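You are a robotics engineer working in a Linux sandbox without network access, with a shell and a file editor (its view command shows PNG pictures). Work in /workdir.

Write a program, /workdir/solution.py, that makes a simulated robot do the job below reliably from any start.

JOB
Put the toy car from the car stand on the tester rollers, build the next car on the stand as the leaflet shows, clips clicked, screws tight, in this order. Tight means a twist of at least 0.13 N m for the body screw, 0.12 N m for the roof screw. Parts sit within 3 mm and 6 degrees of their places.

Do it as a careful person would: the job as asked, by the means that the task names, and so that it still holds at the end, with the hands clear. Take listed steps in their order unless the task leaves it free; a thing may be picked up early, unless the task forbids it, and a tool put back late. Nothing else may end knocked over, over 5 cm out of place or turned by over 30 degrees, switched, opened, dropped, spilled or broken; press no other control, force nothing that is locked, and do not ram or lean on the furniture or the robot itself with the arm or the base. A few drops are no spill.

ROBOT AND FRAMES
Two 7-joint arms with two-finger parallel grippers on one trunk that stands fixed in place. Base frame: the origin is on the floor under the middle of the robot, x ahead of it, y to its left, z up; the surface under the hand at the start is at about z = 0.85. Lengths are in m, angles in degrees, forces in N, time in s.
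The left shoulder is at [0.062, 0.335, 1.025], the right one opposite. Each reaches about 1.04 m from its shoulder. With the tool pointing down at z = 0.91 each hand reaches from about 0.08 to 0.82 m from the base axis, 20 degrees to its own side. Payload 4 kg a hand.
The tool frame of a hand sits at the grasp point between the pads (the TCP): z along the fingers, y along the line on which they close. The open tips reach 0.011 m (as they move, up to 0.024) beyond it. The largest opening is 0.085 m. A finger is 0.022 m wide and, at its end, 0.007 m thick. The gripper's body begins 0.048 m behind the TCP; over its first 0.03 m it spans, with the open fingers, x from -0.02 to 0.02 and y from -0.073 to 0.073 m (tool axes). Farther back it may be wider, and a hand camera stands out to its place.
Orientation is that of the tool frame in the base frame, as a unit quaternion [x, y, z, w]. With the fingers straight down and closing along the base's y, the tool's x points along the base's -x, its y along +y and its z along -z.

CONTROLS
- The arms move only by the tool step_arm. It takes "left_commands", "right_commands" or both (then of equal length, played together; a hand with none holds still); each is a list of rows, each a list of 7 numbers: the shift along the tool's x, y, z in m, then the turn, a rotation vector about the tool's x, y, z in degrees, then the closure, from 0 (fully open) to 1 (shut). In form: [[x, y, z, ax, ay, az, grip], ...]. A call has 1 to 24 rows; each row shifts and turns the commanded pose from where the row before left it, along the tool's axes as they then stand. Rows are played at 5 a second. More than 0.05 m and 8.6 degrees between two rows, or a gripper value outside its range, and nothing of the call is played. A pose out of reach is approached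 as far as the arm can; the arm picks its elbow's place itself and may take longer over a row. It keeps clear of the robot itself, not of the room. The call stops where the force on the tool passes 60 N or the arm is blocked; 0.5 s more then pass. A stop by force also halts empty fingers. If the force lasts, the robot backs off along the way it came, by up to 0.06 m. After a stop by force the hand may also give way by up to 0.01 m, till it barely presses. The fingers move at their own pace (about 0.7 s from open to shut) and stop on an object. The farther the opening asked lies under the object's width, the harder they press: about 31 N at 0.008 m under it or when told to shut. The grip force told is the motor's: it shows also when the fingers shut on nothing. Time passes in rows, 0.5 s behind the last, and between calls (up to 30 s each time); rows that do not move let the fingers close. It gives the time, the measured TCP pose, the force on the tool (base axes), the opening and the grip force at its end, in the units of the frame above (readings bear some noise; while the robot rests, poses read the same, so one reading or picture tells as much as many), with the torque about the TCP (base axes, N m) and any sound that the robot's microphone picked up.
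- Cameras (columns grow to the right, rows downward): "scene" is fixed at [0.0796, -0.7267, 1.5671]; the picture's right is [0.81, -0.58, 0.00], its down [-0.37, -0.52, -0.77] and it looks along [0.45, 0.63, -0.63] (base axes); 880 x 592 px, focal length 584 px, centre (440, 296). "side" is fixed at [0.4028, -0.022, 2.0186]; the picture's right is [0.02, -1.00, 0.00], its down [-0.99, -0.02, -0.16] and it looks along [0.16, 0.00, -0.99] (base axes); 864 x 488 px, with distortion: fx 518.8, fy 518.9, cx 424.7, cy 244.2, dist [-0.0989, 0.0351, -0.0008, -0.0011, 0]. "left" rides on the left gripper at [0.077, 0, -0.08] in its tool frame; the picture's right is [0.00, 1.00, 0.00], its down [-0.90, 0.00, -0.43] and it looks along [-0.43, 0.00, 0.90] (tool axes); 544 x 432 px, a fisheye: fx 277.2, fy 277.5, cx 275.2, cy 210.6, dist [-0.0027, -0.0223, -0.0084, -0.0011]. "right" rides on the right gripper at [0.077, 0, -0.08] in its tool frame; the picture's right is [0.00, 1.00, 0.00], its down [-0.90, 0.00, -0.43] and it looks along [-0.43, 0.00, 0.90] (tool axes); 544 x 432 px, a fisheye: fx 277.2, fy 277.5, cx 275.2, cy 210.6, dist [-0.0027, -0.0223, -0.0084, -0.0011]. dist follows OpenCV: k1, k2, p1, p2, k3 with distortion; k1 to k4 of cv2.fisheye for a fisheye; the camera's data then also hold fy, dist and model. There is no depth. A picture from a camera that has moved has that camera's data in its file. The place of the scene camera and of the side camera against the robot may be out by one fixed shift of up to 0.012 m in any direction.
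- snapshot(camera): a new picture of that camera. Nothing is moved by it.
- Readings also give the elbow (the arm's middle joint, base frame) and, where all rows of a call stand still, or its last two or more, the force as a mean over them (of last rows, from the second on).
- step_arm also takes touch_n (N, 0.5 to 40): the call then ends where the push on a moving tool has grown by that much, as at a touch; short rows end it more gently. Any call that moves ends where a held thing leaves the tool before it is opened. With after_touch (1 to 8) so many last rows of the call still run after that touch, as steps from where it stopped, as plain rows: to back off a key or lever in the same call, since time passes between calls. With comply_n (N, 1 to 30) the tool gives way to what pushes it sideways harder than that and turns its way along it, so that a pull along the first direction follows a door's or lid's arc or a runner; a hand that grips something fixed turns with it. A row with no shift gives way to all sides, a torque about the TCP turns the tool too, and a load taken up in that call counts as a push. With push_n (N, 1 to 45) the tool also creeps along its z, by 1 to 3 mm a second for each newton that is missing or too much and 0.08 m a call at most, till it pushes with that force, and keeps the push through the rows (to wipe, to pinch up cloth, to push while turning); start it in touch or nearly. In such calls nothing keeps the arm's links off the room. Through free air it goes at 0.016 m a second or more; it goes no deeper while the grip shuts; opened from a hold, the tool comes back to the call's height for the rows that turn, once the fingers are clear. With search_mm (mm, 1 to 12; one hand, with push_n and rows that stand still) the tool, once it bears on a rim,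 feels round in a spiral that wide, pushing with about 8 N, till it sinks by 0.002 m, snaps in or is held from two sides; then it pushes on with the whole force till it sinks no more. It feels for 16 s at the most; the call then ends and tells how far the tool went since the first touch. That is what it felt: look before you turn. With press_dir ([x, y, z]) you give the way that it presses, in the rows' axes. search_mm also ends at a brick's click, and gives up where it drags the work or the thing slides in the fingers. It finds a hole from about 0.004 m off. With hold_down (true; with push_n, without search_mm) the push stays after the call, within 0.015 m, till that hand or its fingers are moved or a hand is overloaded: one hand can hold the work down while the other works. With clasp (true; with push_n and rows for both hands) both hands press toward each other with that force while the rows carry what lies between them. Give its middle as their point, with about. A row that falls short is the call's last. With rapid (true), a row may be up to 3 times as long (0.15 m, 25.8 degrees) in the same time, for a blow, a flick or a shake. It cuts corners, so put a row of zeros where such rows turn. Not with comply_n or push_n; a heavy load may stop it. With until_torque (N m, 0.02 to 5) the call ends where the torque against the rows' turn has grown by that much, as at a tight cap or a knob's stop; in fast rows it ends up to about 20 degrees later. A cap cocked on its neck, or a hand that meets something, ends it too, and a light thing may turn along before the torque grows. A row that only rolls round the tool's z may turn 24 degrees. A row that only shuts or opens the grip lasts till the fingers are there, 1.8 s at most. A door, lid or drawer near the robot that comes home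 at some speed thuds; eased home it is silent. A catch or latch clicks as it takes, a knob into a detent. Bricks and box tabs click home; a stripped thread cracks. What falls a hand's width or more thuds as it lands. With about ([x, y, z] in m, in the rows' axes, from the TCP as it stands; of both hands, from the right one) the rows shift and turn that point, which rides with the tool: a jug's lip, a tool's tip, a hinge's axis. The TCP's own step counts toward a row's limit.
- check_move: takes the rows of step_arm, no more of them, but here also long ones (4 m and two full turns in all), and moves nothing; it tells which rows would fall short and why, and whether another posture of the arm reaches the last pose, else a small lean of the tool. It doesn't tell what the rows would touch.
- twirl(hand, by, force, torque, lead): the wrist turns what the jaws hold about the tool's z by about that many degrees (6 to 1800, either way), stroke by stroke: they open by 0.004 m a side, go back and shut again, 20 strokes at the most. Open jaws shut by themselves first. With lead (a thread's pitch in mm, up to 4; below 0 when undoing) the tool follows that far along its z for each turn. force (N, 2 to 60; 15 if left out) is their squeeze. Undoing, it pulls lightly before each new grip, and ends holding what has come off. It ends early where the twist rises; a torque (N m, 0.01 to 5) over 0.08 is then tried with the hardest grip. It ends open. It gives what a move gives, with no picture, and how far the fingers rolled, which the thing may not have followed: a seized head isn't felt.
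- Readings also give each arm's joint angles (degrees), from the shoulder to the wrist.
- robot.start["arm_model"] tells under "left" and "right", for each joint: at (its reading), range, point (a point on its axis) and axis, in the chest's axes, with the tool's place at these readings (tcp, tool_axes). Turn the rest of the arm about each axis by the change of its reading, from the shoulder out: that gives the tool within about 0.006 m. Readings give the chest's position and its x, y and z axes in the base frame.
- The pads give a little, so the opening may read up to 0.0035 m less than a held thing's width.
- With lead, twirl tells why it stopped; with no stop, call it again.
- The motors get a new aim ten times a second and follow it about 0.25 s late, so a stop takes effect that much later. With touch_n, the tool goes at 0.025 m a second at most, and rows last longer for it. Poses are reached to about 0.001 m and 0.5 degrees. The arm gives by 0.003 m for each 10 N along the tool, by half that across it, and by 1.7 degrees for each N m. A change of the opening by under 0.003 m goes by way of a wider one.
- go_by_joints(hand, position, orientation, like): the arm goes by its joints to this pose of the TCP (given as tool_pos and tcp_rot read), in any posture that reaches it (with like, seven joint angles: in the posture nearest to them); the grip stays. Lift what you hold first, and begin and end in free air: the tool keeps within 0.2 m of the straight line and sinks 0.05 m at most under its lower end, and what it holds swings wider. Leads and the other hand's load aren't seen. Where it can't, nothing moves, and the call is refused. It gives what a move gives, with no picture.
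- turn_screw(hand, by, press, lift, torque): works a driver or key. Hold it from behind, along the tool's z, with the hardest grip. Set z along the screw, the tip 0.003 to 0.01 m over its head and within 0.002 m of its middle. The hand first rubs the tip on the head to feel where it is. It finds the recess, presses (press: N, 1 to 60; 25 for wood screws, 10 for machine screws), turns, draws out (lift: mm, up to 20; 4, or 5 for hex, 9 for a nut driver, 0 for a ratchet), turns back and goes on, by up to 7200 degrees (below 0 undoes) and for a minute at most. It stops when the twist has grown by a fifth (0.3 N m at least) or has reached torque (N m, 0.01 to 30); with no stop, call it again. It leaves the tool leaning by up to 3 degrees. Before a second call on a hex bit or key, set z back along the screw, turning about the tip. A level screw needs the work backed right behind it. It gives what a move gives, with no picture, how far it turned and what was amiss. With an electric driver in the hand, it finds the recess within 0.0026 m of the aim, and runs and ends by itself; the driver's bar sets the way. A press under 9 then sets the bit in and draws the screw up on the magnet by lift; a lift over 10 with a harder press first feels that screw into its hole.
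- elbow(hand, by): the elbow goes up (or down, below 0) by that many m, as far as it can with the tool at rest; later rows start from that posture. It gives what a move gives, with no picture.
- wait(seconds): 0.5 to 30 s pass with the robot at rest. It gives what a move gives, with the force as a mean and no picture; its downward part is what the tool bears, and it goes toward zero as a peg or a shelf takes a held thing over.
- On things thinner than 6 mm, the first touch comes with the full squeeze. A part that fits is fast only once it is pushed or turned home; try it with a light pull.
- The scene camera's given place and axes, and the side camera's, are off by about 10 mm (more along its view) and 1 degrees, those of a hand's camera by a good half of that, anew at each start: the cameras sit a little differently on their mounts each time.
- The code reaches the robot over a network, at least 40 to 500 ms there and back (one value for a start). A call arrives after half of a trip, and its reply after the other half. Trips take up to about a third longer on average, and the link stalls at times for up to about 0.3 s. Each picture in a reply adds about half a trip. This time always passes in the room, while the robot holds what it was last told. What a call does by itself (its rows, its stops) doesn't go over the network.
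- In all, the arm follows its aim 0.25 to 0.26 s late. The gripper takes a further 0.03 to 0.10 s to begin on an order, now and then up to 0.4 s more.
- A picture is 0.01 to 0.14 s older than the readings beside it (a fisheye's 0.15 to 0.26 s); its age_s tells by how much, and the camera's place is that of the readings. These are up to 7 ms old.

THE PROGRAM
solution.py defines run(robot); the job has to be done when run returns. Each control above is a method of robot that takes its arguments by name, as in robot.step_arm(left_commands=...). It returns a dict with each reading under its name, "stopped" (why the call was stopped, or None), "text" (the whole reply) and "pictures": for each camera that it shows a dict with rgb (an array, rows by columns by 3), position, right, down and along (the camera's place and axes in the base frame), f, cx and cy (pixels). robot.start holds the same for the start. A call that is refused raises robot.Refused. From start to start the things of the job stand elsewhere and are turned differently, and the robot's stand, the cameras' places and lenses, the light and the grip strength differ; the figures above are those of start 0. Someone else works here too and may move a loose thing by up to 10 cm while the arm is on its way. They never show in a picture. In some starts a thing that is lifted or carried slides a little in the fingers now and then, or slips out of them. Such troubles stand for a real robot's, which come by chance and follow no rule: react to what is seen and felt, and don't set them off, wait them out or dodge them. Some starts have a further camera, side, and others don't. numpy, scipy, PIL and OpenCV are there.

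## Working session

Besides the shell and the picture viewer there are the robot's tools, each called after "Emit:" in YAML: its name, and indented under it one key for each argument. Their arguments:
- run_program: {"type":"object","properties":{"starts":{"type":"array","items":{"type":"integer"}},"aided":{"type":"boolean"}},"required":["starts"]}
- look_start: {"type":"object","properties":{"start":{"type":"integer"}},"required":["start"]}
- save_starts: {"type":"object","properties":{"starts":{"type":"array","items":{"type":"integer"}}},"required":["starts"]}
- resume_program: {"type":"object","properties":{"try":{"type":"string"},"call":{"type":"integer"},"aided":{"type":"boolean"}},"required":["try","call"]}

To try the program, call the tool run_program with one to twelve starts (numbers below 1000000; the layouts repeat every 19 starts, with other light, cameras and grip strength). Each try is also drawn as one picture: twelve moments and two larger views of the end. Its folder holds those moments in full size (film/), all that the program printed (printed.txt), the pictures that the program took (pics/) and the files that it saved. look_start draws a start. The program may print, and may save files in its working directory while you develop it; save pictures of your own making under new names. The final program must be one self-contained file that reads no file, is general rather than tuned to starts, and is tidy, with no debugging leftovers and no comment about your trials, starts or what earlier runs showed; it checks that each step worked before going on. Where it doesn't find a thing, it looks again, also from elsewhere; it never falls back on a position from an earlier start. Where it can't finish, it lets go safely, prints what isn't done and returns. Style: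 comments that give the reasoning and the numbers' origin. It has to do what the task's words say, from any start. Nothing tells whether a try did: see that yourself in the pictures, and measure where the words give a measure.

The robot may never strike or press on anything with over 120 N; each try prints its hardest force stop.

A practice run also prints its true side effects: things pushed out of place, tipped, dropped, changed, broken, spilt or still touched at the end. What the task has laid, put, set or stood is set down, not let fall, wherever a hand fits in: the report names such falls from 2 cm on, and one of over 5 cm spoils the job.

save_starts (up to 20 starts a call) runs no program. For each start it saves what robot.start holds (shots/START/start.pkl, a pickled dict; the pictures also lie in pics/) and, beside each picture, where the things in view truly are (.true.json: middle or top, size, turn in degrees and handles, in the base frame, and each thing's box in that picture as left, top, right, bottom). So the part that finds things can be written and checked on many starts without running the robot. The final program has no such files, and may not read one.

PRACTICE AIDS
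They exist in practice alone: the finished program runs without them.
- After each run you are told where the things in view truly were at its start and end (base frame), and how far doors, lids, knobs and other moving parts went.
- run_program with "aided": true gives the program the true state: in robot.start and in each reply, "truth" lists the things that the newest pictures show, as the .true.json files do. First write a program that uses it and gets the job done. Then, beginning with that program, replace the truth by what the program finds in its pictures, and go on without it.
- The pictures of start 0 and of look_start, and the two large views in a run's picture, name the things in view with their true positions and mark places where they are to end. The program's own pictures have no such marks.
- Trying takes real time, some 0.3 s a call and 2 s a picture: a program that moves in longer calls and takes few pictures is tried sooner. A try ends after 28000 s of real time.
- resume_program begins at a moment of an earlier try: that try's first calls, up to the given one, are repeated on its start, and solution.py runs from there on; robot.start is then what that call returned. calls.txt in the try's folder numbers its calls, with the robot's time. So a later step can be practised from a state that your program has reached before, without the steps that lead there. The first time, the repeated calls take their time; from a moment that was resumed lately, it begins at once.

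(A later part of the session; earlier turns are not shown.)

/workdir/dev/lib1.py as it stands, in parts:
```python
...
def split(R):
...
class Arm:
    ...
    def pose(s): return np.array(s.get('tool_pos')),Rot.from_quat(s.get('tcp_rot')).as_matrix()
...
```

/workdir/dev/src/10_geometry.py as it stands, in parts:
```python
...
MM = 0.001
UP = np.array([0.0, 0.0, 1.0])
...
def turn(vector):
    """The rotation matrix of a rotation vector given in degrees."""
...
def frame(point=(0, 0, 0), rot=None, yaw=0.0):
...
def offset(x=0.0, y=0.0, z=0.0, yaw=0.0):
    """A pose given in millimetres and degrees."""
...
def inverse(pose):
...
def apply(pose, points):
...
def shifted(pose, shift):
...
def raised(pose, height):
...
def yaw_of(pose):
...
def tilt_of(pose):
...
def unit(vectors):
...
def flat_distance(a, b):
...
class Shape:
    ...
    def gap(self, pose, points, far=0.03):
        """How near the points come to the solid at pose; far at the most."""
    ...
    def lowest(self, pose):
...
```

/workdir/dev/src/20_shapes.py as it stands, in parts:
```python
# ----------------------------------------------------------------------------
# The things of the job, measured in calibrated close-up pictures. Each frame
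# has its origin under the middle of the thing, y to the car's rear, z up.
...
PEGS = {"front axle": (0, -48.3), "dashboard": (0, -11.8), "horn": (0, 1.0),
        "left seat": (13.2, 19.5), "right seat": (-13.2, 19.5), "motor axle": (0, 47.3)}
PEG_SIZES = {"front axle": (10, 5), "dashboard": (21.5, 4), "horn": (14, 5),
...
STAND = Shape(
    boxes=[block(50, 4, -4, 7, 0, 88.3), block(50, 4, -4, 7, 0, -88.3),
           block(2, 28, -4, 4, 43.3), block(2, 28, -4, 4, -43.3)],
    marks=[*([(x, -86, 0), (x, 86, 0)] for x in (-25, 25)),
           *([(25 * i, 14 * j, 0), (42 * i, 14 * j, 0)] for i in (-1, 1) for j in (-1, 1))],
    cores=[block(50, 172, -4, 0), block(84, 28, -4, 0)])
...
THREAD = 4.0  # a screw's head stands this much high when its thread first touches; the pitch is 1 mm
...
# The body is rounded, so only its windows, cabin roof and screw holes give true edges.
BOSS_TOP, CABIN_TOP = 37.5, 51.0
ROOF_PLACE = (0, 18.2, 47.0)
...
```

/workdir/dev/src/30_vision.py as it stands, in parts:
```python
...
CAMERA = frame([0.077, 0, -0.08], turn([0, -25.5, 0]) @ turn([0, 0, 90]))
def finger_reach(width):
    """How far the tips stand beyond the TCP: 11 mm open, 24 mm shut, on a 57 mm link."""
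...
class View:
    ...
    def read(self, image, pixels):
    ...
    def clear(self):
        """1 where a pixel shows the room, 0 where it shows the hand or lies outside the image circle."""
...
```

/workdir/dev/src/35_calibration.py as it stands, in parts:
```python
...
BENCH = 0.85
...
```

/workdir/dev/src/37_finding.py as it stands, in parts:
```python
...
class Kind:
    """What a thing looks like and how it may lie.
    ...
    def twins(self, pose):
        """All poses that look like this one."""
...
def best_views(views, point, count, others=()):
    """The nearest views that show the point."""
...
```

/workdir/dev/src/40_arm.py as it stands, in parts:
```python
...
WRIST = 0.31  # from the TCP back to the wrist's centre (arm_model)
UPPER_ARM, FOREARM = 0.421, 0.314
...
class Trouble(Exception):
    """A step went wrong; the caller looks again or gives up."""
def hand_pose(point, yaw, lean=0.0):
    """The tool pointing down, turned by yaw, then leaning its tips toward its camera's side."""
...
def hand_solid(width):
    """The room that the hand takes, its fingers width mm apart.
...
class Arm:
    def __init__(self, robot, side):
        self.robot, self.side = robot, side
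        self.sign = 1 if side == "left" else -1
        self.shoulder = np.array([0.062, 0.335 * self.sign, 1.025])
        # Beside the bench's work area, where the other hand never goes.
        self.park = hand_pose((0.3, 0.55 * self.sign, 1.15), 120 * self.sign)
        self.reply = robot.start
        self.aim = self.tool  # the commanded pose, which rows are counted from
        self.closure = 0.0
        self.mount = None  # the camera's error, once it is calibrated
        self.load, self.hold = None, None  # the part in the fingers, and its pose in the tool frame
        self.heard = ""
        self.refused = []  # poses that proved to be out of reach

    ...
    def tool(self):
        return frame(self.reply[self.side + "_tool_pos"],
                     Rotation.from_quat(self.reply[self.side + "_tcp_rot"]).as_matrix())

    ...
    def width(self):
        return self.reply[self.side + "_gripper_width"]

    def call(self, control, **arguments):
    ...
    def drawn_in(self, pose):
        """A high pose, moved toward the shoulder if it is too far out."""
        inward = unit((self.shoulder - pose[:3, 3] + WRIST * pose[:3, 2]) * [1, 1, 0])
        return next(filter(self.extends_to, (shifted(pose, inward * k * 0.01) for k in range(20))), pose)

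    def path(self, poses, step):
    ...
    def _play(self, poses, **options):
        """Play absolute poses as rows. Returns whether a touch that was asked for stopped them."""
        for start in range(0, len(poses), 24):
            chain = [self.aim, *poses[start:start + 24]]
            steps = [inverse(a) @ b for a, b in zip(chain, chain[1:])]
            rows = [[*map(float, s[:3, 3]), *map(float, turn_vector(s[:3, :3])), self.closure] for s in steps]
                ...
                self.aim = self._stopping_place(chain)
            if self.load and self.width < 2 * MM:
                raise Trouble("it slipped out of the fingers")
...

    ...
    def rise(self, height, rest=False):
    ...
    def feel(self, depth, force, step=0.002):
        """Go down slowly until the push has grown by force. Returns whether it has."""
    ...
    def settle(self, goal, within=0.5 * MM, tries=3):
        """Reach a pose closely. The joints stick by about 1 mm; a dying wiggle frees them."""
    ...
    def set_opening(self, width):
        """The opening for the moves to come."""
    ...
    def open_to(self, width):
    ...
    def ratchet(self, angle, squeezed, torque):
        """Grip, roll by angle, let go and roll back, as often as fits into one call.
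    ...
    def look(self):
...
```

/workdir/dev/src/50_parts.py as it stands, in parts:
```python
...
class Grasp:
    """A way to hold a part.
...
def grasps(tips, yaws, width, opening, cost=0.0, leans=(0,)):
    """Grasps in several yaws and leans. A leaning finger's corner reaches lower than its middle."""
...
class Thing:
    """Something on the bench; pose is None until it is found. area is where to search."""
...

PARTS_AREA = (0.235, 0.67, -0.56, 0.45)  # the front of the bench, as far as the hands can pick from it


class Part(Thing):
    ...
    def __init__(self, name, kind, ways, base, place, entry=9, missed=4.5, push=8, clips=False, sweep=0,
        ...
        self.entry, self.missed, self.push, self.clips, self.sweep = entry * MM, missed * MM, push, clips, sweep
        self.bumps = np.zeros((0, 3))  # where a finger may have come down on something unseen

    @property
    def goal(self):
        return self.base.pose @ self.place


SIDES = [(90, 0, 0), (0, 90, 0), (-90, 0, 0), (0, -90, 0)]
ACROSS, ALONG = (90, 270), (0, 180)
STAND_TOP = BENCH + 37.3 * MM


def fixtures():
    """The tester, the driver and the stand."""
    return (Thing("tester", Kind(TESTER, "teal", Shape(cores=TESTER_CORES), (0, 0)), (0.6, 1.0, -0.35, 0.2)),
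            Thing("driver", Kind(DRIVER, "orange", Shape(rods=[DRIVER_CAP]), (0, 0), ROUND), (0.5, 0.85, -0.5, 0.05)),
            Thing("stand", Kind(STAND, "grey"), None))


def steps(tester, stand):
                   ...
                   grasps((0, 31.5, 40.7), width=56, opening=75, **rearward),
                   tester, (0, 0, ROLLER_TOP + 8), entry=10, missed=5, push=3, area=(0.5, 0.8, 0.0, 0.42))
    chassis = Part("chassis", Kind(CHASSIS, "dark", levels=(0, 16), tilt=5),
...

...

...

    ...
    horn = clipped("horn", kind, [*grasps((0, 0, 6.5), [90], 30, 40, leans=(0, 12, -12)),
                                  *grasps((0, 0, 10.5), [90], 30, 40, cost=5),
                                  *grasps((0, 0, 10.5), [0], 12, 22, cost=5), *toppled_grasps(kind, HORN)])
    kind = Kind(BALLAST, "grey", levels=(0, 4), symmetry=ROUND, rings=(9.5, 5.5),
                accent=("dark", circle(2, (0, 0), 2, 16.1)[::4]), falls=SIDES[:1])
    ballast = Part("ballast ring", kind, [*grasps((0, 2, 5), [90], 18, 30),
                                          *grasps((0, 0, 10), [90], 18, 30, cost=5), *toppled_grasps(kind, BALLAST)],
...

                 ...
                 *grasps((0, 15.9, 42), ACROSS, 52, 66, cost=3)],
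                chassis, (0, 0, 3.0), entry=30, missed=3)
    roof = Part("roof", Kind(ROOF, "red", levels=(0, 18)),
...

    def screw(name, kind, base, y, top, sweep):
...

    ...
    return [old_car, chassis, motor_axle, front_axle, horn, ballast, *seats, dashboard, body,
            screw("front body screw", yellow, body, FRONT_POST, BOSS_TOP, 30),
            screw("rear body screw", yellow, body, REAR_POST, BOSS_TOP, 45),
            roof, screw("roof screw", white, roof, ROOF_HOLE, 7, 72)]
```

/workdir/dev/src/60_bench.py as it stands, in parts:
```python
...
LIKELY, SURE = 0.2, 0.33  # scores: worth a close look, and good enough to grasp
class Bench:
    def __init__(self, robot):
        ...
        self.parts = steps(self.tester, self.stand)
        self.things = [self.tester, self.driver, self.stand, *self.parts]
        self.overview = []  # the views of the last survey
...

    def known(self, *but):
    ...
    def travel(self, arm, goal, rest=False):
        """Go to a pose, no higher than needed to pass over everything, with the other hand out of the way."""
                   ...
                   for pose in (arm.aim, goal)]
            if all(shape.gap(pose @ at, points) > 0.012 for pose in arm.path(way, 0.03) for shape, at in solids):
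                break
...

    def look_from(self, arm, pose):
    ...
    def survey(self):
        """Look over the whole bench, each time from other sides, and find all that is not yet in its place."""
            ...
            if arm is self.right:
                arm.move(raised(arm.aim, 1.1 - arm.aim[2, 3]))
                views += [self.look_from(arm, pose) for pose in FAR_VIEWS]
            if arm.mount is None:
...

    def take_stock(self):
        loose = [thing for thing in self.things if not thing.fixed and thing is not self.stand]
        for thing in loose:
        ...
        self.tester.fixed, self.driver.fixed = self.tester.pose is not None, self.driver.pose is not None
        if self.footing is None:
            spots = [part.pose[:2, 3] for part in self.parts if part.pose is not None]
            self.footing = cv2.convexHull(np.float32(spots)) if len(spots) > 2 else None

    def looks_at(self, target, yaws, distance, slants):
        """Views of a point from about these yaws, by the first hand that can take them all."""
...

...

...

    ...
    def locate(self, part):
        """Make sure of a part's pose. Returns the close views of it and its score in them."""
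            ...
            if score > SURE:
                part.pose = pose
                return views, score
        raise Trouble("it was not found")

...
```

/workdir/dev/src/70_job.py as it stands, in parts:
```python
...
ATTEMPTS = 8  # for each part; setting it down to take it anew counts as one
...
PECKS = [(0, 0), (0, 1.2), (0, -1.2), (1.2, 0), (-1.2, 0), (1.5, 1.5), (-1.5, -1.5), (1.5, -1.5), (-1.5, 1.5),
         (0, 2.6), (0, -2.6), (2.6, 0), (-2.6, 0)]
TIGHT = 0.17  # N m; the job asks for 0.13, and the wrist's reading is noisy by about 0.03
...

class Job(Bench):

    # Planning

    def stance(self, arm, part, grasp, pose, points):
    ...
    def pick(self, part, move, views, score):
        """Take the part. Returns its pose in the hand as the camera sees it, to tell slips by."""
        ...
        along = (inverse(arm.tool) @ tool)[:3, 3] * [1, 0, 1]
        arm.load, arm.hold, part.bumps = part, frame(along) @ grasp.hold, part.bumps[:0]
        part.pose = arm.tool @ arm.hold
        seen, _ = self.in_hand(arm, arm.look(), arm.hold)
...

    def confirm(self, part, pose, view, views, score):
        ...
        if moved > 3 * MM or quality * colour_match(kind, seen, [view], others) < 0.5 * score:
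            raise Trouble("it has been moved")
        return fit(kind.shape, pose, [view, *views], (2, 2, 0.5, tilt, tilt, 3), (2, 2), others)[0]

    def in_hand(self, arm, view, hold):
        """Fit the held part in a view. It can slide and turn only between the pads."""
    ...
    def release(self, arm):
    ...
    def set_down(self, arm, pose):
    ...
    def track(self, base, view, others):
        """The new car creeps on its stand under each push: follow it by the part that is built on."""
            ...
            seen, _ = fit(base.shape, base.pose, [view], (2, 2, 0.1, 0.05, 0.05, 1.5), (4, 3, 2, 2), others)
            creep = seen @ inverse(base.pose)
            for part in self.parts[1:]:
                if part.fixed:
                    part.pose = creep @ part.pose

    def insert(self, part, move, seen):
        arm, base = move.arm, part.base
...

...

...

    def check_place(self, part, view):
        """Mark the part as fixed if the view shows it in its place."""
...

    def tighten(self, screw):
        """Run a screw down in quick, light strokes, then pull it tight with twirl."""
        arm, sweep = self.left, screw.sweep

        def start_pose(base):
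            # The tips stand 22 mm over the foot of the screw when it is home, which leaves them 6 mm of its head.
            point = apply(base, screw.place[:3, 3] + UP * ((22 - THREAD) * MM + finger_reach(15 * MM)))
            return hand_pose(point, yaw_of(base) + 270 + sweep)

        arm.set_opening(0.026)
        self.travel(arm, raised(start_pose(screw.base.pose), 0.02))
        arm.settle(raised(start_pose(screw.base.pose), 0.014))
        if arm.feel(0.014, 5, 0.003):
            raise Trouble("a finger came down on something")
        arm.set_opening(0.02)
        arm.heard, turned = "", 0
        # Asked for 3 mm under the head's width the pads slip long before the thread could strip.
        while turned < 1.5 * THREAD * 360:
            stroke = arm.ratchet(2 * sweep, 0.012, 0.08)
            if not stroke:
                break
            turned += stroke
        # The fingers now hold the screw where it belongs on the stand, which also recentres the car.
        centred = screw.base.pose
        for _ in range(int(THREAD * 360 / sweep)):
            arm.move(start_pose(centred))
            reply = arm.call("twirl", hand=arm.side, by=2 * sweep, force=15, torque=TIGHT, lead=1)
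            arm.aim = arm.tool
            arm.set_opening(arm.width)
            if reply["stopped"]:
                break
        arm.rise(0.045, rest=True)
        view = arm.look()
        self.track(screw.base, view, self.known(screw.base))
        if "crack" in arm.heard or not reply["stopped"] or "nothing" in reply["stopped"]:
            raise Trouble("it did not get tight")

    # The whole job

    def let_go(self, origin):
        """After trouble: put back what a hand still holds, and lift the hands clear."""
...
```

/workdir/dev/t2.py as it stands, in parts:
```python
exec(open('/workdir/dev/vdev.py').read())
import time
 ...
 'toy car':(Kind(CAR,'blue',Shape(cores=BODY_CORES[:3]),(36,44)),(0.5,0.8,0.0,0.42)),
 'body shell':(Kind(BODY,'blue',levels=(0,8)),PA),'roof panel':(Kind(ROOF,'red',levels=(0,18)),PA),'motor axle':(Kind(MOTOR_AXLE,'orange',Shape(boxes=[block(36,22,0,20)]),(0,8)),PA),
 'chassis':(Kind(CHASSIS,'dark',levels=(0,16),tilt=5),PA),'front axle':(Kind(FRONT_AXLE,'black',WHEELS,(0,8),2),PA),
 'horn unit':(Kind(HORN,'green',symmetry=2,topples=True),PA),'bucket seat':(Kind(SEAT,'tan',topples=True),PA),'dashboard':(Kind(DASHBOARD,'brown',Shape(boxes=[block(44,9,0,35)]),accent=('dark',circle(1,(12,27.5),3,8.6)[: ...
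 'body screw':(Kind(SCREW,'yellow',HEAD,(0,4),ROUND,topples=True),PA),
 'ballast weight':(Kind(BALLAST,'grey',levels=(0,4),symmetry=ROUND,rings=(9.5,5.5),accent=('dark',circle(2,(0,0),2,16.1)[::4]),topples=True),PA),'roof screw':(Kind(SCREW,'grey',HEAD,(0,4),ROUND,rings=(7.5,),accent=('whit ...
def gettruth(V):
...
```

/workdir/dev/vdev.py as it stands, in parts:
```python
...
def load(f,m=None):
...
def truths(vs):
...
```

```bash
cd /workdir; python3 - <<'E'
def sub(f,a,b):
    s=open(f).read(); assert s.count(a)==1,(f,a,s.count(a)); open(f,'w').write(s.replace(a,b))
a='dev/src/40_arm.py'
sub(a,'''        self.heard = ""
        self.refused''','''        self.gripped = 0.0  # the opening with the part in the fingers
        self.heard = ""
        self.refused''')
sub(a,"if self.load and self.width < 2 * MM:","if self.load and self.width < max(2 * MM, self.gripped - 3 * MM):")
sub(a,'''        inward = unit((self.shoulder - pose[:3, 3] + WRIST * pose[:3, 2]) * [1, 1, 0])
        return next(filter(self.extends_to, (shifted(pose, inward * k * 0.01) for k in range(20))), pose)
''','''        inward = (self.shoulder - pose[:3, 3] + WRIST * pose[:3, 2]) * [1, 1, 0]
        return next(filter(self.extends_to, (shifted(pose, inward * share) for share in np.arange(0, 0.3, 0.015))), pose)
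''')
p='dev/src/50_parts.py'
sub(p,'''        self.bumps = np.zeros((0, 3))  # where a finger may have come down on something unseen

    @property
    def goal(self):
        return self.base.pose @ self.place
''','''        self.bumps = np.zeros((0, 3))  # where a finger may have come down on something unseen
        self.doubted = None  # a pose at which the last look before a grasp did not show it

    @property
    def goal(self):
        return self.base.pose @ self.place

    def misplacement(self, goal):
        """How far the part is from a pose, as a share of what the job allows: 3 mm and 6 degrees."""
        errors = [inverse(twin) @ self.pose for twin in self.kind.twins(goal)]
        spin = 360 / ROUND / 2 if self.kind.symmetry == ROUND else 0
        return min(max(np.linalg.norm(apply(error, self.shape.middle) - self.shape.middle) / (3 * MM),
                       tilt_of(error) / 6, (abs(yaw_of(error)) - spin) / 6) for error in errors)
''')
sub(p,'''            Thing("stand", Kind(STAND, "grey"), None))''','''            Thing("stand", Kind(STAND, "grey", levels=(33, 33), symmetry=2), STAND_AREA))''')
sub(p,"push=3, area=(0.5, 0.8, 0.0, 0.42))","push=3, area=STAND_AREA)")
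sub(p,'''as far as the hands can pick from it
''','''as far as the hands can pick from it
STAND_AREA = (0.5, 0.8, 0.0, 0.42)
''')
sub(p,"FRONT_POST, BOSS_TOP, 30)","FRONT_POST, BOSS_TOP, 28)")
b='dev/src/60_bench.py'
sub(b,"self.things = [self.tester, self.driver, self.stand, *self.parts]","self.things = [self.tester, self.driver, *self.parts]")
sub(b,"if not thing.fixed and thing is not self.stand]","if not thing.fixed]")
sub(b,"points) > 0.012 for pose in arm.path","points) > 0.02 for pose in arm.path")
sub(b,'''        if self.footing is None:
            spots =''','''        self.note_stand()
        if self.footing is None:
            spots =''')
sub(b,'''    def looks_at(''','''    def note_stand(self):
        """The stand is grey on white and hidden under the old car, whose pose is the surer sign of it."""
        car = self.parts[0]
        if car.fixed and self.stand.pose is None:
            found = find(self.stand.kind, self.overview, self.stand.area, self.known())
            if found and found[0][0] > LIKELY:
                # Its front is the end toward the robot.
                self.stand.pose = max(self.stand.kind.twins(found[0][1]), key=lambda pose: pose[0, 1])
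        elif car.pose is not None and abs(car.pose[2, 3] - STAND_TOP - BODY_FOOT * MM) < 4 * MM:
            if self.stand.pose is None or flat_distance(self.stand.pose[:3, 3], car.pose[:3, 3]) < 3 * MM:
                self.stand.pose = frame([*car.pose[:2, 3], STAND_TOP], yaw=yaw_of(car.pose))

    def looks_at(''')
sub(b,'''                part.pose = pose
                return views, score''','''                part.pose = pose
                self.note_stand()
                return views, score''')
sub(p,"chassis, (0, 0, 3.0), entry=30","chassis, (0, 0, BODY_FOOT), entry=30")
sub('dev/src/20_shapes.py',"BOSS_TOP, CABIN_TOP = 37.5, 51.0","BODY_FOOT, BOSS_TOP, CABIN_TOP = 3.0, 37.5, 51.0  # the foot's height is over the chassis's")
j='dev/src/70_job.py'
sub(j,'''            raise Trouble("it has been moved")
''','''            # A pose that a second search has borne out is not doubted again.
            if part.doubted is None or flat_distance(part.doubted[:3, 3], pose[:3, 3]) > 3 * MM:
                part.doubted = pose
                raise Trouble("it is no longer where it was seen")
''')
sub(j,"arm.load, arm.hold, part.bumps = part, frame(along) @ grasp.hold, part.bumps[:0]\n        part.pose = arm.tool @ arm.hold",
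 "arm.load, arm.hold, arm.gripped = part, frame(along) @ grasp.hold, arm.width\n        part.pose, part.bumps = arm.tool @ arm.hold, part.bumps[:0]")
s=open(j).read()
i=s.index("    def insert(self");k=s.index("    def check_place")
s=s[:i]+'''    def follow_slip(self, arm, view, seen):
        """Correct the hold if the part now shows elsewhere in the fingers than just after the grasp."""
        corners = apply(arm.hold, arm.load.shape.corners)
        slip = self.in_hand(arm, view, seen)[0] @ inverse(seen)
        if np.linalg.norm(apply(slip, corners) - corners, axis=1).max() > 1.5 * MM:
            arm.hold = slip @ arm.hold

    def press_in(self, arm, part):
        """Lower the part until it bears. Returns whether it has gone home."""
        def high():
            return (arm.tool @ arm.hold)[2, 3] - part.goal[2, 3]

        arm.heard = ""
        arm.feel(part.entry + 0.012, part.push, 0.0015)
        if not part.clips:
            return high() < part.missed
        if "snap" not in arm.heard and high() < part.missed:
            arm.feel(0.012, 25, 0.001)
        # A click may go unheard, but a clip that is this far down is closed.
        return "snap" in arm.heard or high() < MM

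    def insert(self, part, move, seen):
        arm, base = move.arm, part.base
        place = inverse(base.pose) @ move.end

        def tool_over(height, x=0.0, y=0.0):
            return raised(base.pose @ offset(x, y) @ place @ inverse(arm.hold), part.entry + height)

        view = self.look_from(arm, tool_over(0.014))
        self.track(base, view, [*self.known(base, part), (part.shape, view.tool @ arm.hold)])
        self.follow_slip(arm, view, seen)
        for x, y in PECKS:
            arm.settle(tool_over(3 * MM, x, y), 0.4 * MM)
            if self.press_in(arm, part):
                break
            arm.rise(max(3 * MM, tool_over(3 * MM)[2, 3] - arm.tool[2, 3]))
        else:
            raise Trouble("it did not go in")
        self.release(arm)
        view = arm.look()
        self.track(base, view, self.known(base))
        part.pose = base.pose @ place
        self.check_place(part, view)

'''+s[k:]
i=s.index("    def tighten(self")
s=s[:i]+'''    def tighten(self, screw):
        """Run a screw down in quick, light strokes, then pull it tight with twirl."""
        arm, sweep = self.left, screw.sweep
        # The tips stand 22 mm over the screw's foot once it is home, which leaves them 6 mm of its head.
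        point = screw.goal[:3, 3] + UP * ((22 - THREAD) * MM + finger_reach(15 * MM))
        middle, start = (hand_pose(point, yaw_of(screw.goal) + 270 + back) for back in (0, sweep))
        arm.set_opening(0.026)
        self.travel(arm, raised(middle, 0.02))
        arm.settle(raised(middle, 0.014))
        if arm.feel(0.014, 5, 0.003):
            raise Trouble("a finger came down on something")
        arm.set_opening(0.02)
        arm.move(start)
        arm.heard, turned = "", 0
        # Asked for 3 mm under the head's width, the pads slip long before the thread could strip.
        while turned < 1.5 * THREAD * 360 and (stroke := arm.ratchet(2 * sweep, 0.012, 0.08)):
            turned += stroke
        for _ in range(int(THREAD * 360 / sweep)):
            arm.move(start)
            stopped = arm.call("twirl", hand=arm.side, by=2 * sweep, force=15, torque=TIGHT, lead=1)["stopped"]
            arm.aim = arm.tool
            arm.set_opening(max(arm.width, 0.02))
            if stopped:
                break
        arm.move(middle)
        arm.rise(0.045, rest=True)
        screw.pose = raised(screw.goal, -THREAD * MM)
        self.track(screw.base, arm.look(), self.known(screw.base))
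        if "crack" in arm.heard or not stopped or "nothing" in stopped:
            raise Trouble("it did not get tight")

    def straighten(self):
        """Tightening turns the car within the stand's play: if it shows, take it by the roof and centre it."""
        arm, chassis, roof = self.left, self.parts[1], self.parts[-1].base
        grasp = Grasp((0, 0, 1.5), 270, 0, 56, 70)
        for _ in range(3):
            if chassis.misplacement(chassis.goal) < 0.5:
                return
            tool = roof.pose @ inverse(grasp.hold)
            arm.set_opening(grasp.opening * MM)
            self.travel(arm, raised(tool, 0.02))
            arm.feel(0.02, 5, 0.003)
            arm.open_to(0)
            centring = chassis.goal @ inverse(chassis.pose)
            arm.move(centring @ tool, step=0.001)
            arm.open_to(grasp.opening * MM)
            arm.rise(0.045, rest=True)
            self.shift_car(centring)
            self.track(roof, arm.look(), self.known(roof))
        raise Trouble("the car is not straight on its stand")

    # The whole job

    def let_go(self, origin):
        """After trouble: put back what a hand still holds, and lift the hands clear."""
        for arm in self.arms:
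            if arm.load and arm.width > 2 * MM:
                arm.gripped = arm.width
                try:
                    arm.rise(0.03)
                    self.set_down(arm, origin)
                except Trouble as trouble:
                    print(f"  while putting it back: {trouble}")
            if arm.load:
                arm.load.pose = frame([*(arm.tool @ arm.hold)[:2, 3], BENCH])
                arm.load = None
                arm.open_to(arm.width + 0.01)
            if arm.aim[2, 3] < 1.0:
                arm.move(arm.drawn_in(raised(arm.aim, 0.04)), step=0.015)

    def bring(self, part):
        """One attempt to get a part to its place; it may end at a free spot on the way there."""
        if self.driver.pose is None or part.base.pose is None:
            self.survey()
            return
        views, score = self.locate(part)
        if part.misplacement(part.goal) < 1:
            part.fixed = True
            return
        self.origin = part.pose
        move = self.plan(part)
        seen = self.pick(part, move, views, score)
        if move.final:
            self.insert(part, move, seen)
        else:
            self.set_down(move.arm, move.end)

    def do(self, part):
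        """Fit one part. Returns whether that worked."""
        for _ in range(ATTEMPTS):
            try:
                if not part.fixed:
                    self.bring(part)
                if part.fixed:
                    if part.sweep:
                        self.tighten(part)
                    return True
            except Trouble as trouble:
                print(f"{part.name}: {trouble}")
                self.let_go(self.origin)
        return False

    def run(self):
        todo = list(self.parts)
        try:
            while todo and self.do(todo[0]):
                todo.pop(0)
            if not todo:
                self.straighten()
            for arm in self.arms:
                self.travel(arm, arm.park)
        except Trouble as trouble:
            print(f"gave up: {trouble}")
        print("not done: " + ", ".join(part.name for part in todo) if todo else "all parts are fitted")


def run(robot):
    Job(robot).run()
'''
s=s.replace('''            creep = seen @ inverse(base.pose)
            for part in self.parts[1:]:
                if part.fixed:
                    part.pose = creep @ part.pose
''','''            self.shift_car(seen @ inverse(base.pose))

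    def shift_car(self, shift):
        for part in self.parts[1:]:
            if part.fixed:
                part.pose = shift @ part.pose
''').replace('''class Job(Bench):

''','''class Job(Bench):
    origin = None  # where the part in hand was picked

''')
open(j,'w').write(s)
E
cat > dev/mock.py <<'E'
"""Kinematic mock: tests the job's logic, reach and clearance with faked vision. usage: mock.py start [trouble seed]"""
exec(open('/workdir/dev/vdev.py').read())
import time,traceback
cv2.setNumThreads(1)
NAMES={'old car':'toy car','ballast ring':'ballast weight','horn':'horn unit','left seat':'bucket seat','right seat':'bucket seat','body':'body shell','roof':'roof panel','front body screw':'body screw','rear body screw':'body screw'}
def world(s):
    V=survey(s);tr=truths(V);c=tr['toy car'][0];c=frame([c[0,3],c[1,3],.8903],yaw=-35);tr['toy car']=[c]
    tr['tester']=[frame([c[0,3]+.198,c[1,3]-.307,.85],yaw=-90)];tr['driver']=[frame([c[0,3]+.049,c[1,3]-.457,.85])]
    if s==27:
        i=int(np.argmin([flat_distance(T[:3,3],(.54,.183)) for T in tr['body screw']]))
        tr['body screw'][i]=frame([.54,.183,.865],turn([105,0,0]))@frame([0,0,-.014])
    return V,tr
class Obj:
    def __init__(s,name,kind,pose): s.name,s.kind,s.shape,s.pose,s.fixed,s.turn=name,kind,kind.shape,pose,False,0
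class Mock:
    class Refused(Exception): pass
    def __init__(m,s,seed):
        m.V,m.tr=world(s);m.rng=np.random.default_rng(seed or 0);m.trouble=bool(seed);m.clock=0;m.warn=[];m.calls=0
        m.T={'left':hand_pose([.3477,.1443,1.2018],0),'right':hand_pose([.3428,-.1552,1.2098],0)};m.w={'left':.085,'right':.085};m.held={'left':None,'right':None}
        m.start=m.reply('');m.blank=np.zeros((432,544,3),np.uint8)
    def bind(m,job):
        m.job=job;m.objs=[];m.stand=frame([*m.tr['toy car'][0][:2,3],STAND_TOP],yaw=-35)
        for t in job.things: m.objs.append(Obj(t.name,t.kind,m.tr[NAMES.get(t.name,t.name)].pop(0)))
    def reply(m,text,stopped=None):
        o={'text':text,'stopped':stopped,'clock':m.clock}
        for s in m.T: o[s+'_tool_pos']=m.T[s][:3,3].tolist();o[s+'_tcp_rot']=Rotation.from_matrix(m.T[s][:3,:3]).as_quat().tolist();o[s+'_gripper_width']=m.w[s]
        return o
    def say(m,t):
        if t not in m.warn[-3:]: m.warn.append(t)
    def goal(m,part):
        b=m.stand if part.base.name=='stand' else [o for o in m.objs if o.name==part.base.name][0].pose
        return b@part.place
    def grip(m,s,ask):
        T=m.T[s]
        if m.held[s]:
            if ask>m.w[s]+.001:
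                o=m.held[s][0];m.held[s]=None;m.w[s]=ask
                if not o.fixed and abs(o.shape.lowest(o.pose)-.852)>.004: m.say(f'{o.name} released at {o.shape.lowest(o.pose):.3f}')
            return
        if ask<m.w[s]:
            for o in m.objs:
                p=apply(inverse(T)@o.pose,o.shape.crust);p=p[(abs(p[:,0])<.0107)&(p[:,2]<finger_reach(m.w[s]*.8)-.0003)&(p[:,2]>-.02)&(abs(p[:,1])<m.w[s]/2+.001)]
                if o.name=='body' and any(x.name=='roof' and x.fixed for x in m.objs) or o.fixed and 'screw' in o.name and m.w[s]>.05: continue
                if len(p)>1 and np.ptp(p[:,1])>ask:
                    m.w[s]=np.ptp(p[:,1])
                    if not o.fixed: m.held[s]=(o,frame([0,-(p[:,1].max()+p[:,1].min())/2,0])@inverse(T)@o.pose)
                    return
        m.w[s]=ask
    def fall(m,o,xy):
        rest=o.kind.rests[m.rng.integers(len(o.kind.rests))]
        for k in range(100):
            P=shifted(frame(yaw=m.rng.uniform(0,360))@rest,[*(xy+m.rng.uniform(-1,1,2)*min(.07,.01*k)),.85])
            if P[0,3]>.27 and P[0,3]<.62 and P[1,3]>-.48 and all(x is o or o.shape.gap(P,apply(x.pose,x.shape.crust)*[1,1,0]+[0,0,.856])>.02 for x in m.objs): break
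        o.pose=P;m.say(f'[trouble {o.name} -> {P[:2,3]*1000} tilt {tilt_of(P):.0f}]')
    def step_arm(m,left_commands=None,right_commands=None,touch_n=None,until_torque=None):
        s='left' if left_commands else 'right';rows=left_commands or right_commands;arm=getattr(m.job,s);m.calls+=1
        assert 1<=len(rows)<=24;m.clock+=.8;text=''
        for r in rows:
            sh,an=np.linalg.norm(r[:3]),np.linalg.norm(r[3:6])
            if sh>.05 or an>(24.001 if r[:5]==[0]*5 else 8.6) or not 0<=r[6]<=1: raise AssertionError(f'bad row {r}')
        for r in rows:
            m.clock+=.2;m.grip(s,.085*(1-r[6]));N=m.T[s]@frame(r[:3],turn(r[3:6]))
            line=N[:3,3]-WRIST*N[:3,2]-arm.shoulder;L=np.linalg.norm(line)
            if L>.735 or L<.24: m.say(f'out of reach {s} {N[:3,3]} {L:.3f}');return m.reply('hand out of reach')
            f=turn(unit(np.cross(UP,line))*np.degrees(np.arccos((L*L+FOREARM**2-UPPER_ARM**2)/(2*L*FOREARM))))@unit(line)
            if f@N[:3,2]<np.cos(np.radians(118)): m.say(f'bend {s} {N[:3,3]}')
            h=m.held[s]
            if until_torque and r[5]>0:
                o=min(m.objs,key=lambda o:flat_distance(o.pose[:3,3],N[:3,3])+('screw' not in o.name));o.turn+=r[5]
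                if o.turn>1500: m.T[s]=N;return m.reply('','torque')
            if h and touch_n:
                o=h[0];P=N@h[1];part=arm.load;G=m.goal(part);d=flat_distance(P[:3,3],G[:3,3])
                z=P[2,3]-(G[2,3] if d<.001 else G[2,3]+part.entry) if d<.02 else o.shape.lowest(P)-.852
                if z<0:
                    m.T[s]=raised(N,-z);o.pose=m.T[s]@h[1]
                    if d<.001: o.fixed=True;o.pose=min(o.kind.twins(G),key=lambda t:np.linalg.norm(t-o.pose));text='heard: snap'*part.clips
                    return m.reply(text,'touch')
            m.T[s]=N
            if h:
                h[0].pose=N@h[1] if not h[0].fixed else h[0].pose
                if m.trouble and not touch_n and len(h[0].kind.rests)>1 and np.linalg.norm(r[:3])>.02 and m.rng.random()<.01:
                    m.held[s]=None;m.w[s]=0;m.fall(h[0],N[:2,3]);return m.reply('','a held thing left')
            for o in m.objs:
                if h and o is h[0]: continue
                if np.linalg.norm(o.pose[:3,3]-N[:3,3])>.45: continue
                if m.trouble and not o.fixed and len(o.kind.rests)>1 and np.linalg.norm(o.pose[:3,3]-N[:3,3])<.1 and N[2,3]>.93 and m.rng.random()<.004: m.fall(o,o.pose[:2,3]+m.rng.uniform(-.06,.06,2))
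                pts=apply(o.pose,o.shape.crust);g=hand_solid(int(round(m.w[s]*1000))).gap(N,pts)
                if g<-.0012 and not(o.fixed and 'screw' in o.name and not touch_n and np.linalg.norm(r[:3])<.002) or o.name=='driver' and g<.012: m.say(f'{s} hand hits {o.name} {g*1000:.0f} (doing {getattr(m,"doing","")})')
                if h and not touch_n and not h[0].fixed and h[0].name!='body' and h[0].shape.gap(h[0].pose,pts)<-.001: m.say(f'{h[0].name} hits {o.name}')
        return m.reply(text)
    def twirl(m,hand,by,force,torque,lead):
        m.clock+=6;m.T[hand]=m.T[hand]@frame(yaw=by/2);m.w[hand]=.0225;return m.reply('','tight')
    def snapshot(m,camera):
        m.clock+=.5;C=m.T[camera]@CAMERA
        return {'text':'','stopped':None,'pictures':{camera:dict(rgb=m.blank,right=C[:3,0],down=C[:3,1],along=C[:3,2],f=277,cx=275,cy=210,dist=[0]*4)}}
def noisy(P): return shifted(P,M.rng.normal(0,.0002,3))
def mid(o,P): return apply(P,o.shape.middle)
def near(shape,pose,lim):
    o=min((o for o in M.objs if o.shape is shape),key=lambda o:np.linalg.norm(mid(o,o.pose)-mid(o,pose)))
    P=o.pose
    if o.kind.symmetry==ROUND: P=P@frame(yaw=yaw_of(inverse(P)@pose))
    else: P=min(o.kind.twins(P),key=lambda t:np.linalg.norm(t-pose))
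    return (noisy(P),.6) if np.linalg.norm(mid(o,P)-mid(o,pose))<lim else (pose,.1)
def fit(shape,pose,views,slack,*a,**k): return near(shape,pose,.006)
def refine(kind,pose,views,others=()): return near(kind.shape,pose,.01)[::-1] if len(best_views(views,apply(pose,kind.shape.middle),5,others))>1 else (0,pose)
def colour_match(*a): return .9
def calibrate(v): return np.eye(4),200
def find(kind,views,area,others=()):
    return [(.6,noisy(o.pose)) for o in M.objs if o.kind is kind and area[0]<o.pose[0,3]<area[1] and area[2]<o.pose[1,3]<area[3] and len(best_views(views,mid(o,o.pose),5))>1 and not any(sh is o.shape and np.linalg.norm(P[:3,3]-o.pose[:3,3])<.008 for sh,P in others)]
_fs=Bench.free_spots
def fs(self,part): self.overview=M.V;return _fs(self,part)
Bench.free_spots=fs
_plan=Job.plan
def plan(self,part):
    t=time.time();M.doing=part.name;mv=_plan(self,part);g=part.grasps.index(mv.grasp)
    if not mv.final or mv.cost>9 or g>3 or time.time()-t>5: M.say(f"{part.name}:{mv.arm.side[0]} g{g} c{mv.cost:.0f}"+('' if mv.final else f' relay->{np.round(mv.end[:2,3]*1000)} t{tilt_of(mv.end):.0f}')+f' {time.time()-t:.0f}s')
    return mv
Job.plan=plan
print_=print
def print(*a,**k): M.say('>'+' '.join(map(str,a)))
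for arg in sys.argv[1:]:
    s,seed=(list(map(int,arg.split(':')))+[0])[:2];t=time.time()
    M=Mock(s,seed);J=Job(M);M.bind(J)
    try: J.run()
    except Exception: traceback.print_exc()
    print_(f'== {arg} clock {M.clock:.0f} calls {M.calls} cpu {time.time()-t:.0f}:',' | '.join(M.warn),flush=True)
E
python3 dev/mock.py 19 2>&1 | tail -20 | cut -c1-2500
```

```text
== 19 clock 1025 calls 313 cpu 18: bend right [0.53 0.   1.09] | bend right [0.53 0.   1.1 ] | horn:l g3 c11 0s | ballast ring:r g0 c0 relay->[486. 161.] t0 2s | left seat:r g0 c2 relay->[486. 161.] t0 0s | dashboard:l g1 c10 0s | >all parts are fitted
```

```bash
cd /workdir; python3 - <<'E'
def sub(f,a,b):
    s=open(f).read(); assert s.count(a)==1,(f,a,s.count(a)); open(f,'w').write(s.replace(a,b))
sub('dev/src/60_bench.py','''                arm.move(raised(arm.aim, 1.1 - arm.aim[2, 3]))
''','')
E
(python3 dev/mock.py 20 21 22 23 24 25 26 27 28 > /tmp/a.txt 2>&1 &  python3 dev/mock.py 29 30 31 32 33 34 35 36 37 > /tmp/b.txt 2>&1; wait); cat /tmp/a.txt /tmp/b.txt | cut -c1-900
```

```text
== 20 clock 925 calls 280 cpu 16: horn:l g3 c11 0s | >all parts are fitted
== 21 clock 925 calls 282 cpu 19: horn:l g3 c11 0s | >all parts are fitted
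== 22 clock 929 calls 281 cpu 19: horn:l g3 c10 0s | right seat:l g1 c11 0s | >all parts are fitted
== 23 clock 970 calls 295 cpu 21: horn:l g3 c11 0s | left seat:r g3 c1 relay->[ 346. -179.] t0 1s | >all parts are fitted
== 24 clock 929 calls 281 cpu 19: horn:l g3 c11 0s | >all parts are fitted
== 25 clock 924 calls 280 cpu 18: horn:l g3 c11 0s | >all parts are fitted
== 26 clock 949 calls 286 cpu 19: horn:l g3 c11 0s | left seat:l g7 c14 0s | >all parts are fitted
== 27 clock 1007 calls 307 cpu 32: horn:l g3 c11 0s | rear body screw:r g4 c10 relay->[546. 314.] t90 3s | rear body screw:l g5 c10 relay->[546. 291.] t0 1s | >all parts are fitted
== 28 clock 980 calls 298 cpu 27: horn:l g3 c11 0s | left seat:r g3 c1 relay->[446. 121.] t0 2s | dashboard:r g4 c3 0s | >all parts are fitted
== 29 clock 931 calls 283 cpu 16: horn:l g3 c11 0s | >all parts are fitted
== 30 clock 960 calls 293 cpu 21: horn:l g4 c12 0s | right seat:r g3 c0 relay->[ 346. -139.] t0 2s | >all parts are fitted
== 31 clock 932 calls 281 cpu 19: horn:l g4 c12 0s | dashboard:r g4 c3 0s | >all parts are fitted
== 32 clock 936 calls 283 cpu 20: horn:l g3 c11 0s | >all parts are fitted
== 33 clock 956 calls 294 cpu 23: chassis:l g5 c5 0s | horn:l g3 c11 0s | dashboard:r g3 c1 relay->[416.  71.] t0 2s | >all parts are fitted
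== 34 clock 970 calls 296 cpu 20: horn:l g3 c11 0s | right seat:r g7 c8 relay->[ 346. -299.] t0 2s | right seat:l g4 c8 0s | >all parts are fitted
== 35 clock 956 calls 292 cpu 24: horn:l g3 c11 0s | right seat:r g3 c1 relay->[436. 131.] t0 2s | dashboard:r g4 c9 0s | >all parts are fitted
== 36 clock 927 calls 281 cpu 26: horn:l g3 c11 0s | >all parts are fitted
== 37 clock 962 calls 293 cpu 26: horn:l g3 c11 0s | right seat:r g3 c1 relay->[ 346. -239.] t0 2s | dashboard:r g4 c4 0s | >all parts are fitted
```

```bash
cd /workdir; python3 - <<'E'
def sub(f,a,b):
    s=open(f).read(); assert s.count(a)==1,(f,a,s.count(a)); open(f,'w').write(s.replace(a,b))
p='dev/src/50_parts.py'
sub(p,"[90], 30, 40, cost=5)","[90], 30, 40, cost=9)")
sub(p,"[0], 12, 22, cost=5)","[0], 12, 22, cost=10)")
sub('dev/mock.py',"mv.cost>9 or g>3","mv.cost>14 or g>3")
E
(python3 dev/mock.py 20:1 21:2 22:3 23:4 24:5 25:6 > /tmp/a.txt 2>&1 &  python3 dev/mock.py 29:7 30:8 31:9 32:10 33:11 34:12 > /tmp/b.txt 2>&1; wait); cat /tmp/a.txt /tmp/b.txt | cut -c1-1300
```

```text
== 20:1 clock 1160 calls 355 cpu 63: horn:l g3 c15 0s | [trouble left seat -> [ 304.9  -176.99] tilt 0] | >left seat: it is no longer where it was seen | [trouble right seat -> [441.77 -82.18] tilt 90] | >right seat: it slipped out of the fingers | right seat:l g20 c14 relay->[396. -66.] t90 16s | right seat:l g22 c17 relay->[526. 241.] t0 1s | [trouble right seat -> [506.87 306.04] tilt 90] | right seat:l g26 c10 relay->[384. -61.] t90 14s | right seat:l g28 c11 relay->[526. 241.] t0 1s | right seat:l g5 c10 0s | >all parts are fitted
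== 21:2 clock 1032 calls 319 cpu 29: [trouble front body screw -> [458.35  -3.6 ] tilt 90] | horn:l g3 c15 0s | front body screw:l g6 c10 relay->[386. 254.] t90 3s | front body screw:r g5 c10 relay->[386. 231.] t0 1s | [trouble rear body screw -> [326.01 259.07] tilt 0] | >rear body screw: it slipped out of the fingers | >all parts are fitted
== 22:3 clock 1276 calls 395 cpu 85: horn:l g3 c14 0s | [trouble left seat -> [325.67 169.33] tilt 0] | [trouble right seat -> [391.89  34.03] tilt 90] | >right seat: it is no longer where it was seen | [trouble right seat -> [405.23  12.4 ] tilt 90] | right seat:r g14 c11 relay->[ 409. -201.] t90 10s | [trouble right seat -> [ 399.17 -209.67] tilt 0] | [trouble roof screw -> [385.17 -11.14] tilt 180] | [trouble dashboard -> [484.93  13.42] tilt 90] | >dashboard: it slipped out of the fingers | dashboard:l g10 c20 relay->[516. 241.] t0 1s | roof screw:l g8 c13 relay->[506. 264.] t90 11s | roof screw:r g5 c10 relay->[506. 241.] t0 1s | [trouble roof screw -> [540.91 278.77] tilt 180] | roof screw:l g8 c14 relay->[506. 264.] t90 14s | [trouble roof screw -> [475.03 257.75] tilt 180] | roof screw:l g8 c13 relay->[506. 264.] t90 9s | roof screw:r g5 c10 relay->[506. 241.] t0 1s | [trouble roof screw -> [514.19 298.16] tilt 0] | >roof screw: it is no longer where it was seen | >all parts are fitted
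== 23:4 clock 1268 calls 390 cpu 75: [trouble horn -> [424.74 -43.35] tilt 0] | horn:l g3 c15 0s | [trouble ballast ring -> [517.26 150.02] tilt 0] | >ballast ring: it slipped out of the fingers | [trouble left seat -> [ 385.56 -377.92] tilt 90] | left seat:r g26 c10 relay->[ 346. -111.] t90 12s | left seat:r g28 c12 relay->[ 346. -179.] t0 1s | [trouble front body screw -> [476.39  -4.73] tilt 0] | [trouble front body screw -> [485.48   4.88] tilt 180] | >front body screw: it is no longer where it was seen | front body screw:l g8 c9 relay->[ 346. -156.] t90 11s | [trouble front body screw -> [440.2  -32.24] tilt 180] | front body screw:r g5 c12 relay->[ 346. -179.] t0 1s | [trouble rear body screw -> [481.53 214.88] tilt 0] | >rear body screw: it is no longer where it was seen | [trouble roof screw -> [ 410.27 -137.72] tilt 180] | roof screw:l g8 c9 relay->[ 346. -156.] t90 7s | roof screw:r g5 c10 relay->[ 346. -179.] t0 0s | >all parts are fitted
Traceback (most recent call last):
  File "/workdir/dev/mock.py", line 124, in <module>
    try: J.run()
         ~~~~~^^
  File "src", line 1675, in run
  File "src", line 1662, in do
  File "src", line 1655, in bring
  File "src", line 1498, in set_down
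  File "src", line 1237, in travel
  File "src", line 975, in move
  File "src", line 948, in _play
  File "src", line 889, in call
  File "/workdir/dev/mock.py", line 60, in step_arm
    if sh>.05 or an>(24.001 if r[:5]==[0]*5 else 8.6) or not 0<=r[6]<=1: raise AssertionError(f'bad row {r}')
                                                                         ^^^^^^^^^^^^^^^^^^^^^^^^^^^^^^^^^^^^
AssertionError: bad row [0.002059541619632399, 0.008522988217710997, 0.004128272180681958, -1.1750555626188373, -3.913647891813685, -7.580450206081537, 1.0]
== 24:5 clock 333 calls 104 cpu 6: horn:l g3 c15 0s | [trouble ballast ring -> [431.02 -38.67] tilt 90] | ballast ring:r g4 c10 relay->[ 346. -159.] t0 2s
== 25:6 clock 1212 calls 369 cpu 22: horn:l g3 c15 0s | [trouble ballast ring -> [577.29 230.84] tilt 0] | >ballast ring: it slipped out of the fingers | [trouble dashboard -> [425.21 -97.9 ] tilt 0] | [trouble dashboard -> [360.84 -37.04] tilt 90] | dashboard:r g28 c11 relay->[526. 281.] t0 1s | right hand hits driver 11 (doing dashboard) | right hand hits driver 9 (doing dashboard) | right hand hits driver 10 (doing dashboard) | right hand hits driver 12 (doing dashboard) | right hand hits driver 11 (doing dashboard) | right hand hits driver 9 (doing dashboard) | >dashboard: the fingers did not close on it | dashboard:r g28 c11 relay->[526. 281.] t0 0s | right hand hits driver 11 (doing dashboard) | right hand hits driver 10 (doing dashboard) | right hand hits driver 12 (doing dashboard) | right hand hits driver 9 (doing dashboard) | >dashboard: the fingers did not close on it | right hand hits driver 11 (doing dashboard) | right hand hits driver 12 (doing dashboard) | dashboard:r g28 c11 relay->[526. 281.] t0 0s | right hand hits driver 10 (doing dashboard) | right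 hand hits driver 11 (doing dashboard) | right hand hits driver 12 (doing dashboard) | right hand hits driver 9 (doing dashboard) | >dashboard: the fingers did not close on it | right hand hits driver 11 (doing dashb
== 29:7 clock 1003 calls 307 cpu 29: horn:l g3 c15 0s | [trouble roof screw -> [418.49 191.55] tilt 90] | >roof screw: it slipped out of the fingers | roof screw:r g5 c9 relay->[ 396. -189.] t0 3s | >all parts are fitted
== 30:8 clock 713 calls 229 cpu 66: horn:l g4 c17 0s | [trouble ballast ring -> [513.92 126.72] tilt 0] | >ballast ring: it slipped out of the fingers | right seat:r g3 c0 relay->[ 346. -139.] t0 2s | [trouble front body screw -> [434.18 -28.53] tilt 0] | [trouble front body screw -> [547.9  191.51] tilt 90] | >front body screw: it slipped out of the fingers | >front body screw: no hand can get at it | >not done: front body screw, rear body screw, roof, roof screw
== 31:9 clock 931 calls 280 cpu 26: horn:l g4 c17 0s | dashboard:r g4 c3 0s | >all parts are fitted
== 32:10 clock 938 calls 283 cpu 26: horn:l g3 c15 0s | [trouble right seat -> [ 295.06 -191.71] tilt 0] | >all parts are fitted
== 33:11 clock 956 calls 294 cpu 29: chassis:l g5 c4 0s | horn:l g3 c15 0s | dashboard:r g3 c1 relay->[416.  71.] t0 2s | >all parts are fitted
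== 34:12 clock 828 calls 274 cpu 75: [trouble horn -> [ 281.99 -104.57] tilt 0] | horn:l g4 c17 0s | [trouble ballast ring -> [534.24   1.37] tilt 0] | >ballast ring: it slipped out of the fingers | [trouble left seat -> [361.37 -66.2 ] tilt 90] | >left seat: it slipped out of the fingers | left seat:r g16 c17 relay->[ 346. -299.] t0 2s | left seat:l g5 c9 0s | right seat:r g7 c8 relay->[ 346. -299.] t0 1s | right seat:l g4 c8 0s | [trouble right seat -> [436.06 -92.61] tilt 0] | >right seat: it slipped out of the fingers | [trouble dashboard -> [488.3   84.35] tilt 90] | >dashboard: it slipped out of the fingers | dashboard:l g17 c11 relay->[ 364. -289.] t90 8s | >dashboard: the fingers did not close on it | dashboard:l g17 c11 relay->[ 364. -289.] t90 7s | dashboard:l g17 c13 relay->[ 364. -289.] t90 8s | dashboard:l g17 c15 relay->[ 364. -289.] t90 8s | >dashboard: the fingers did not close on it | dashboard:l g17 c16 relay->[ 364. -289.] t90 6s | dashboard:l g17 c16 relay->[ 364. -289.] t90 5s | >not done: dashboard, body, front body screw, rear body screw, roof, roof screw
```

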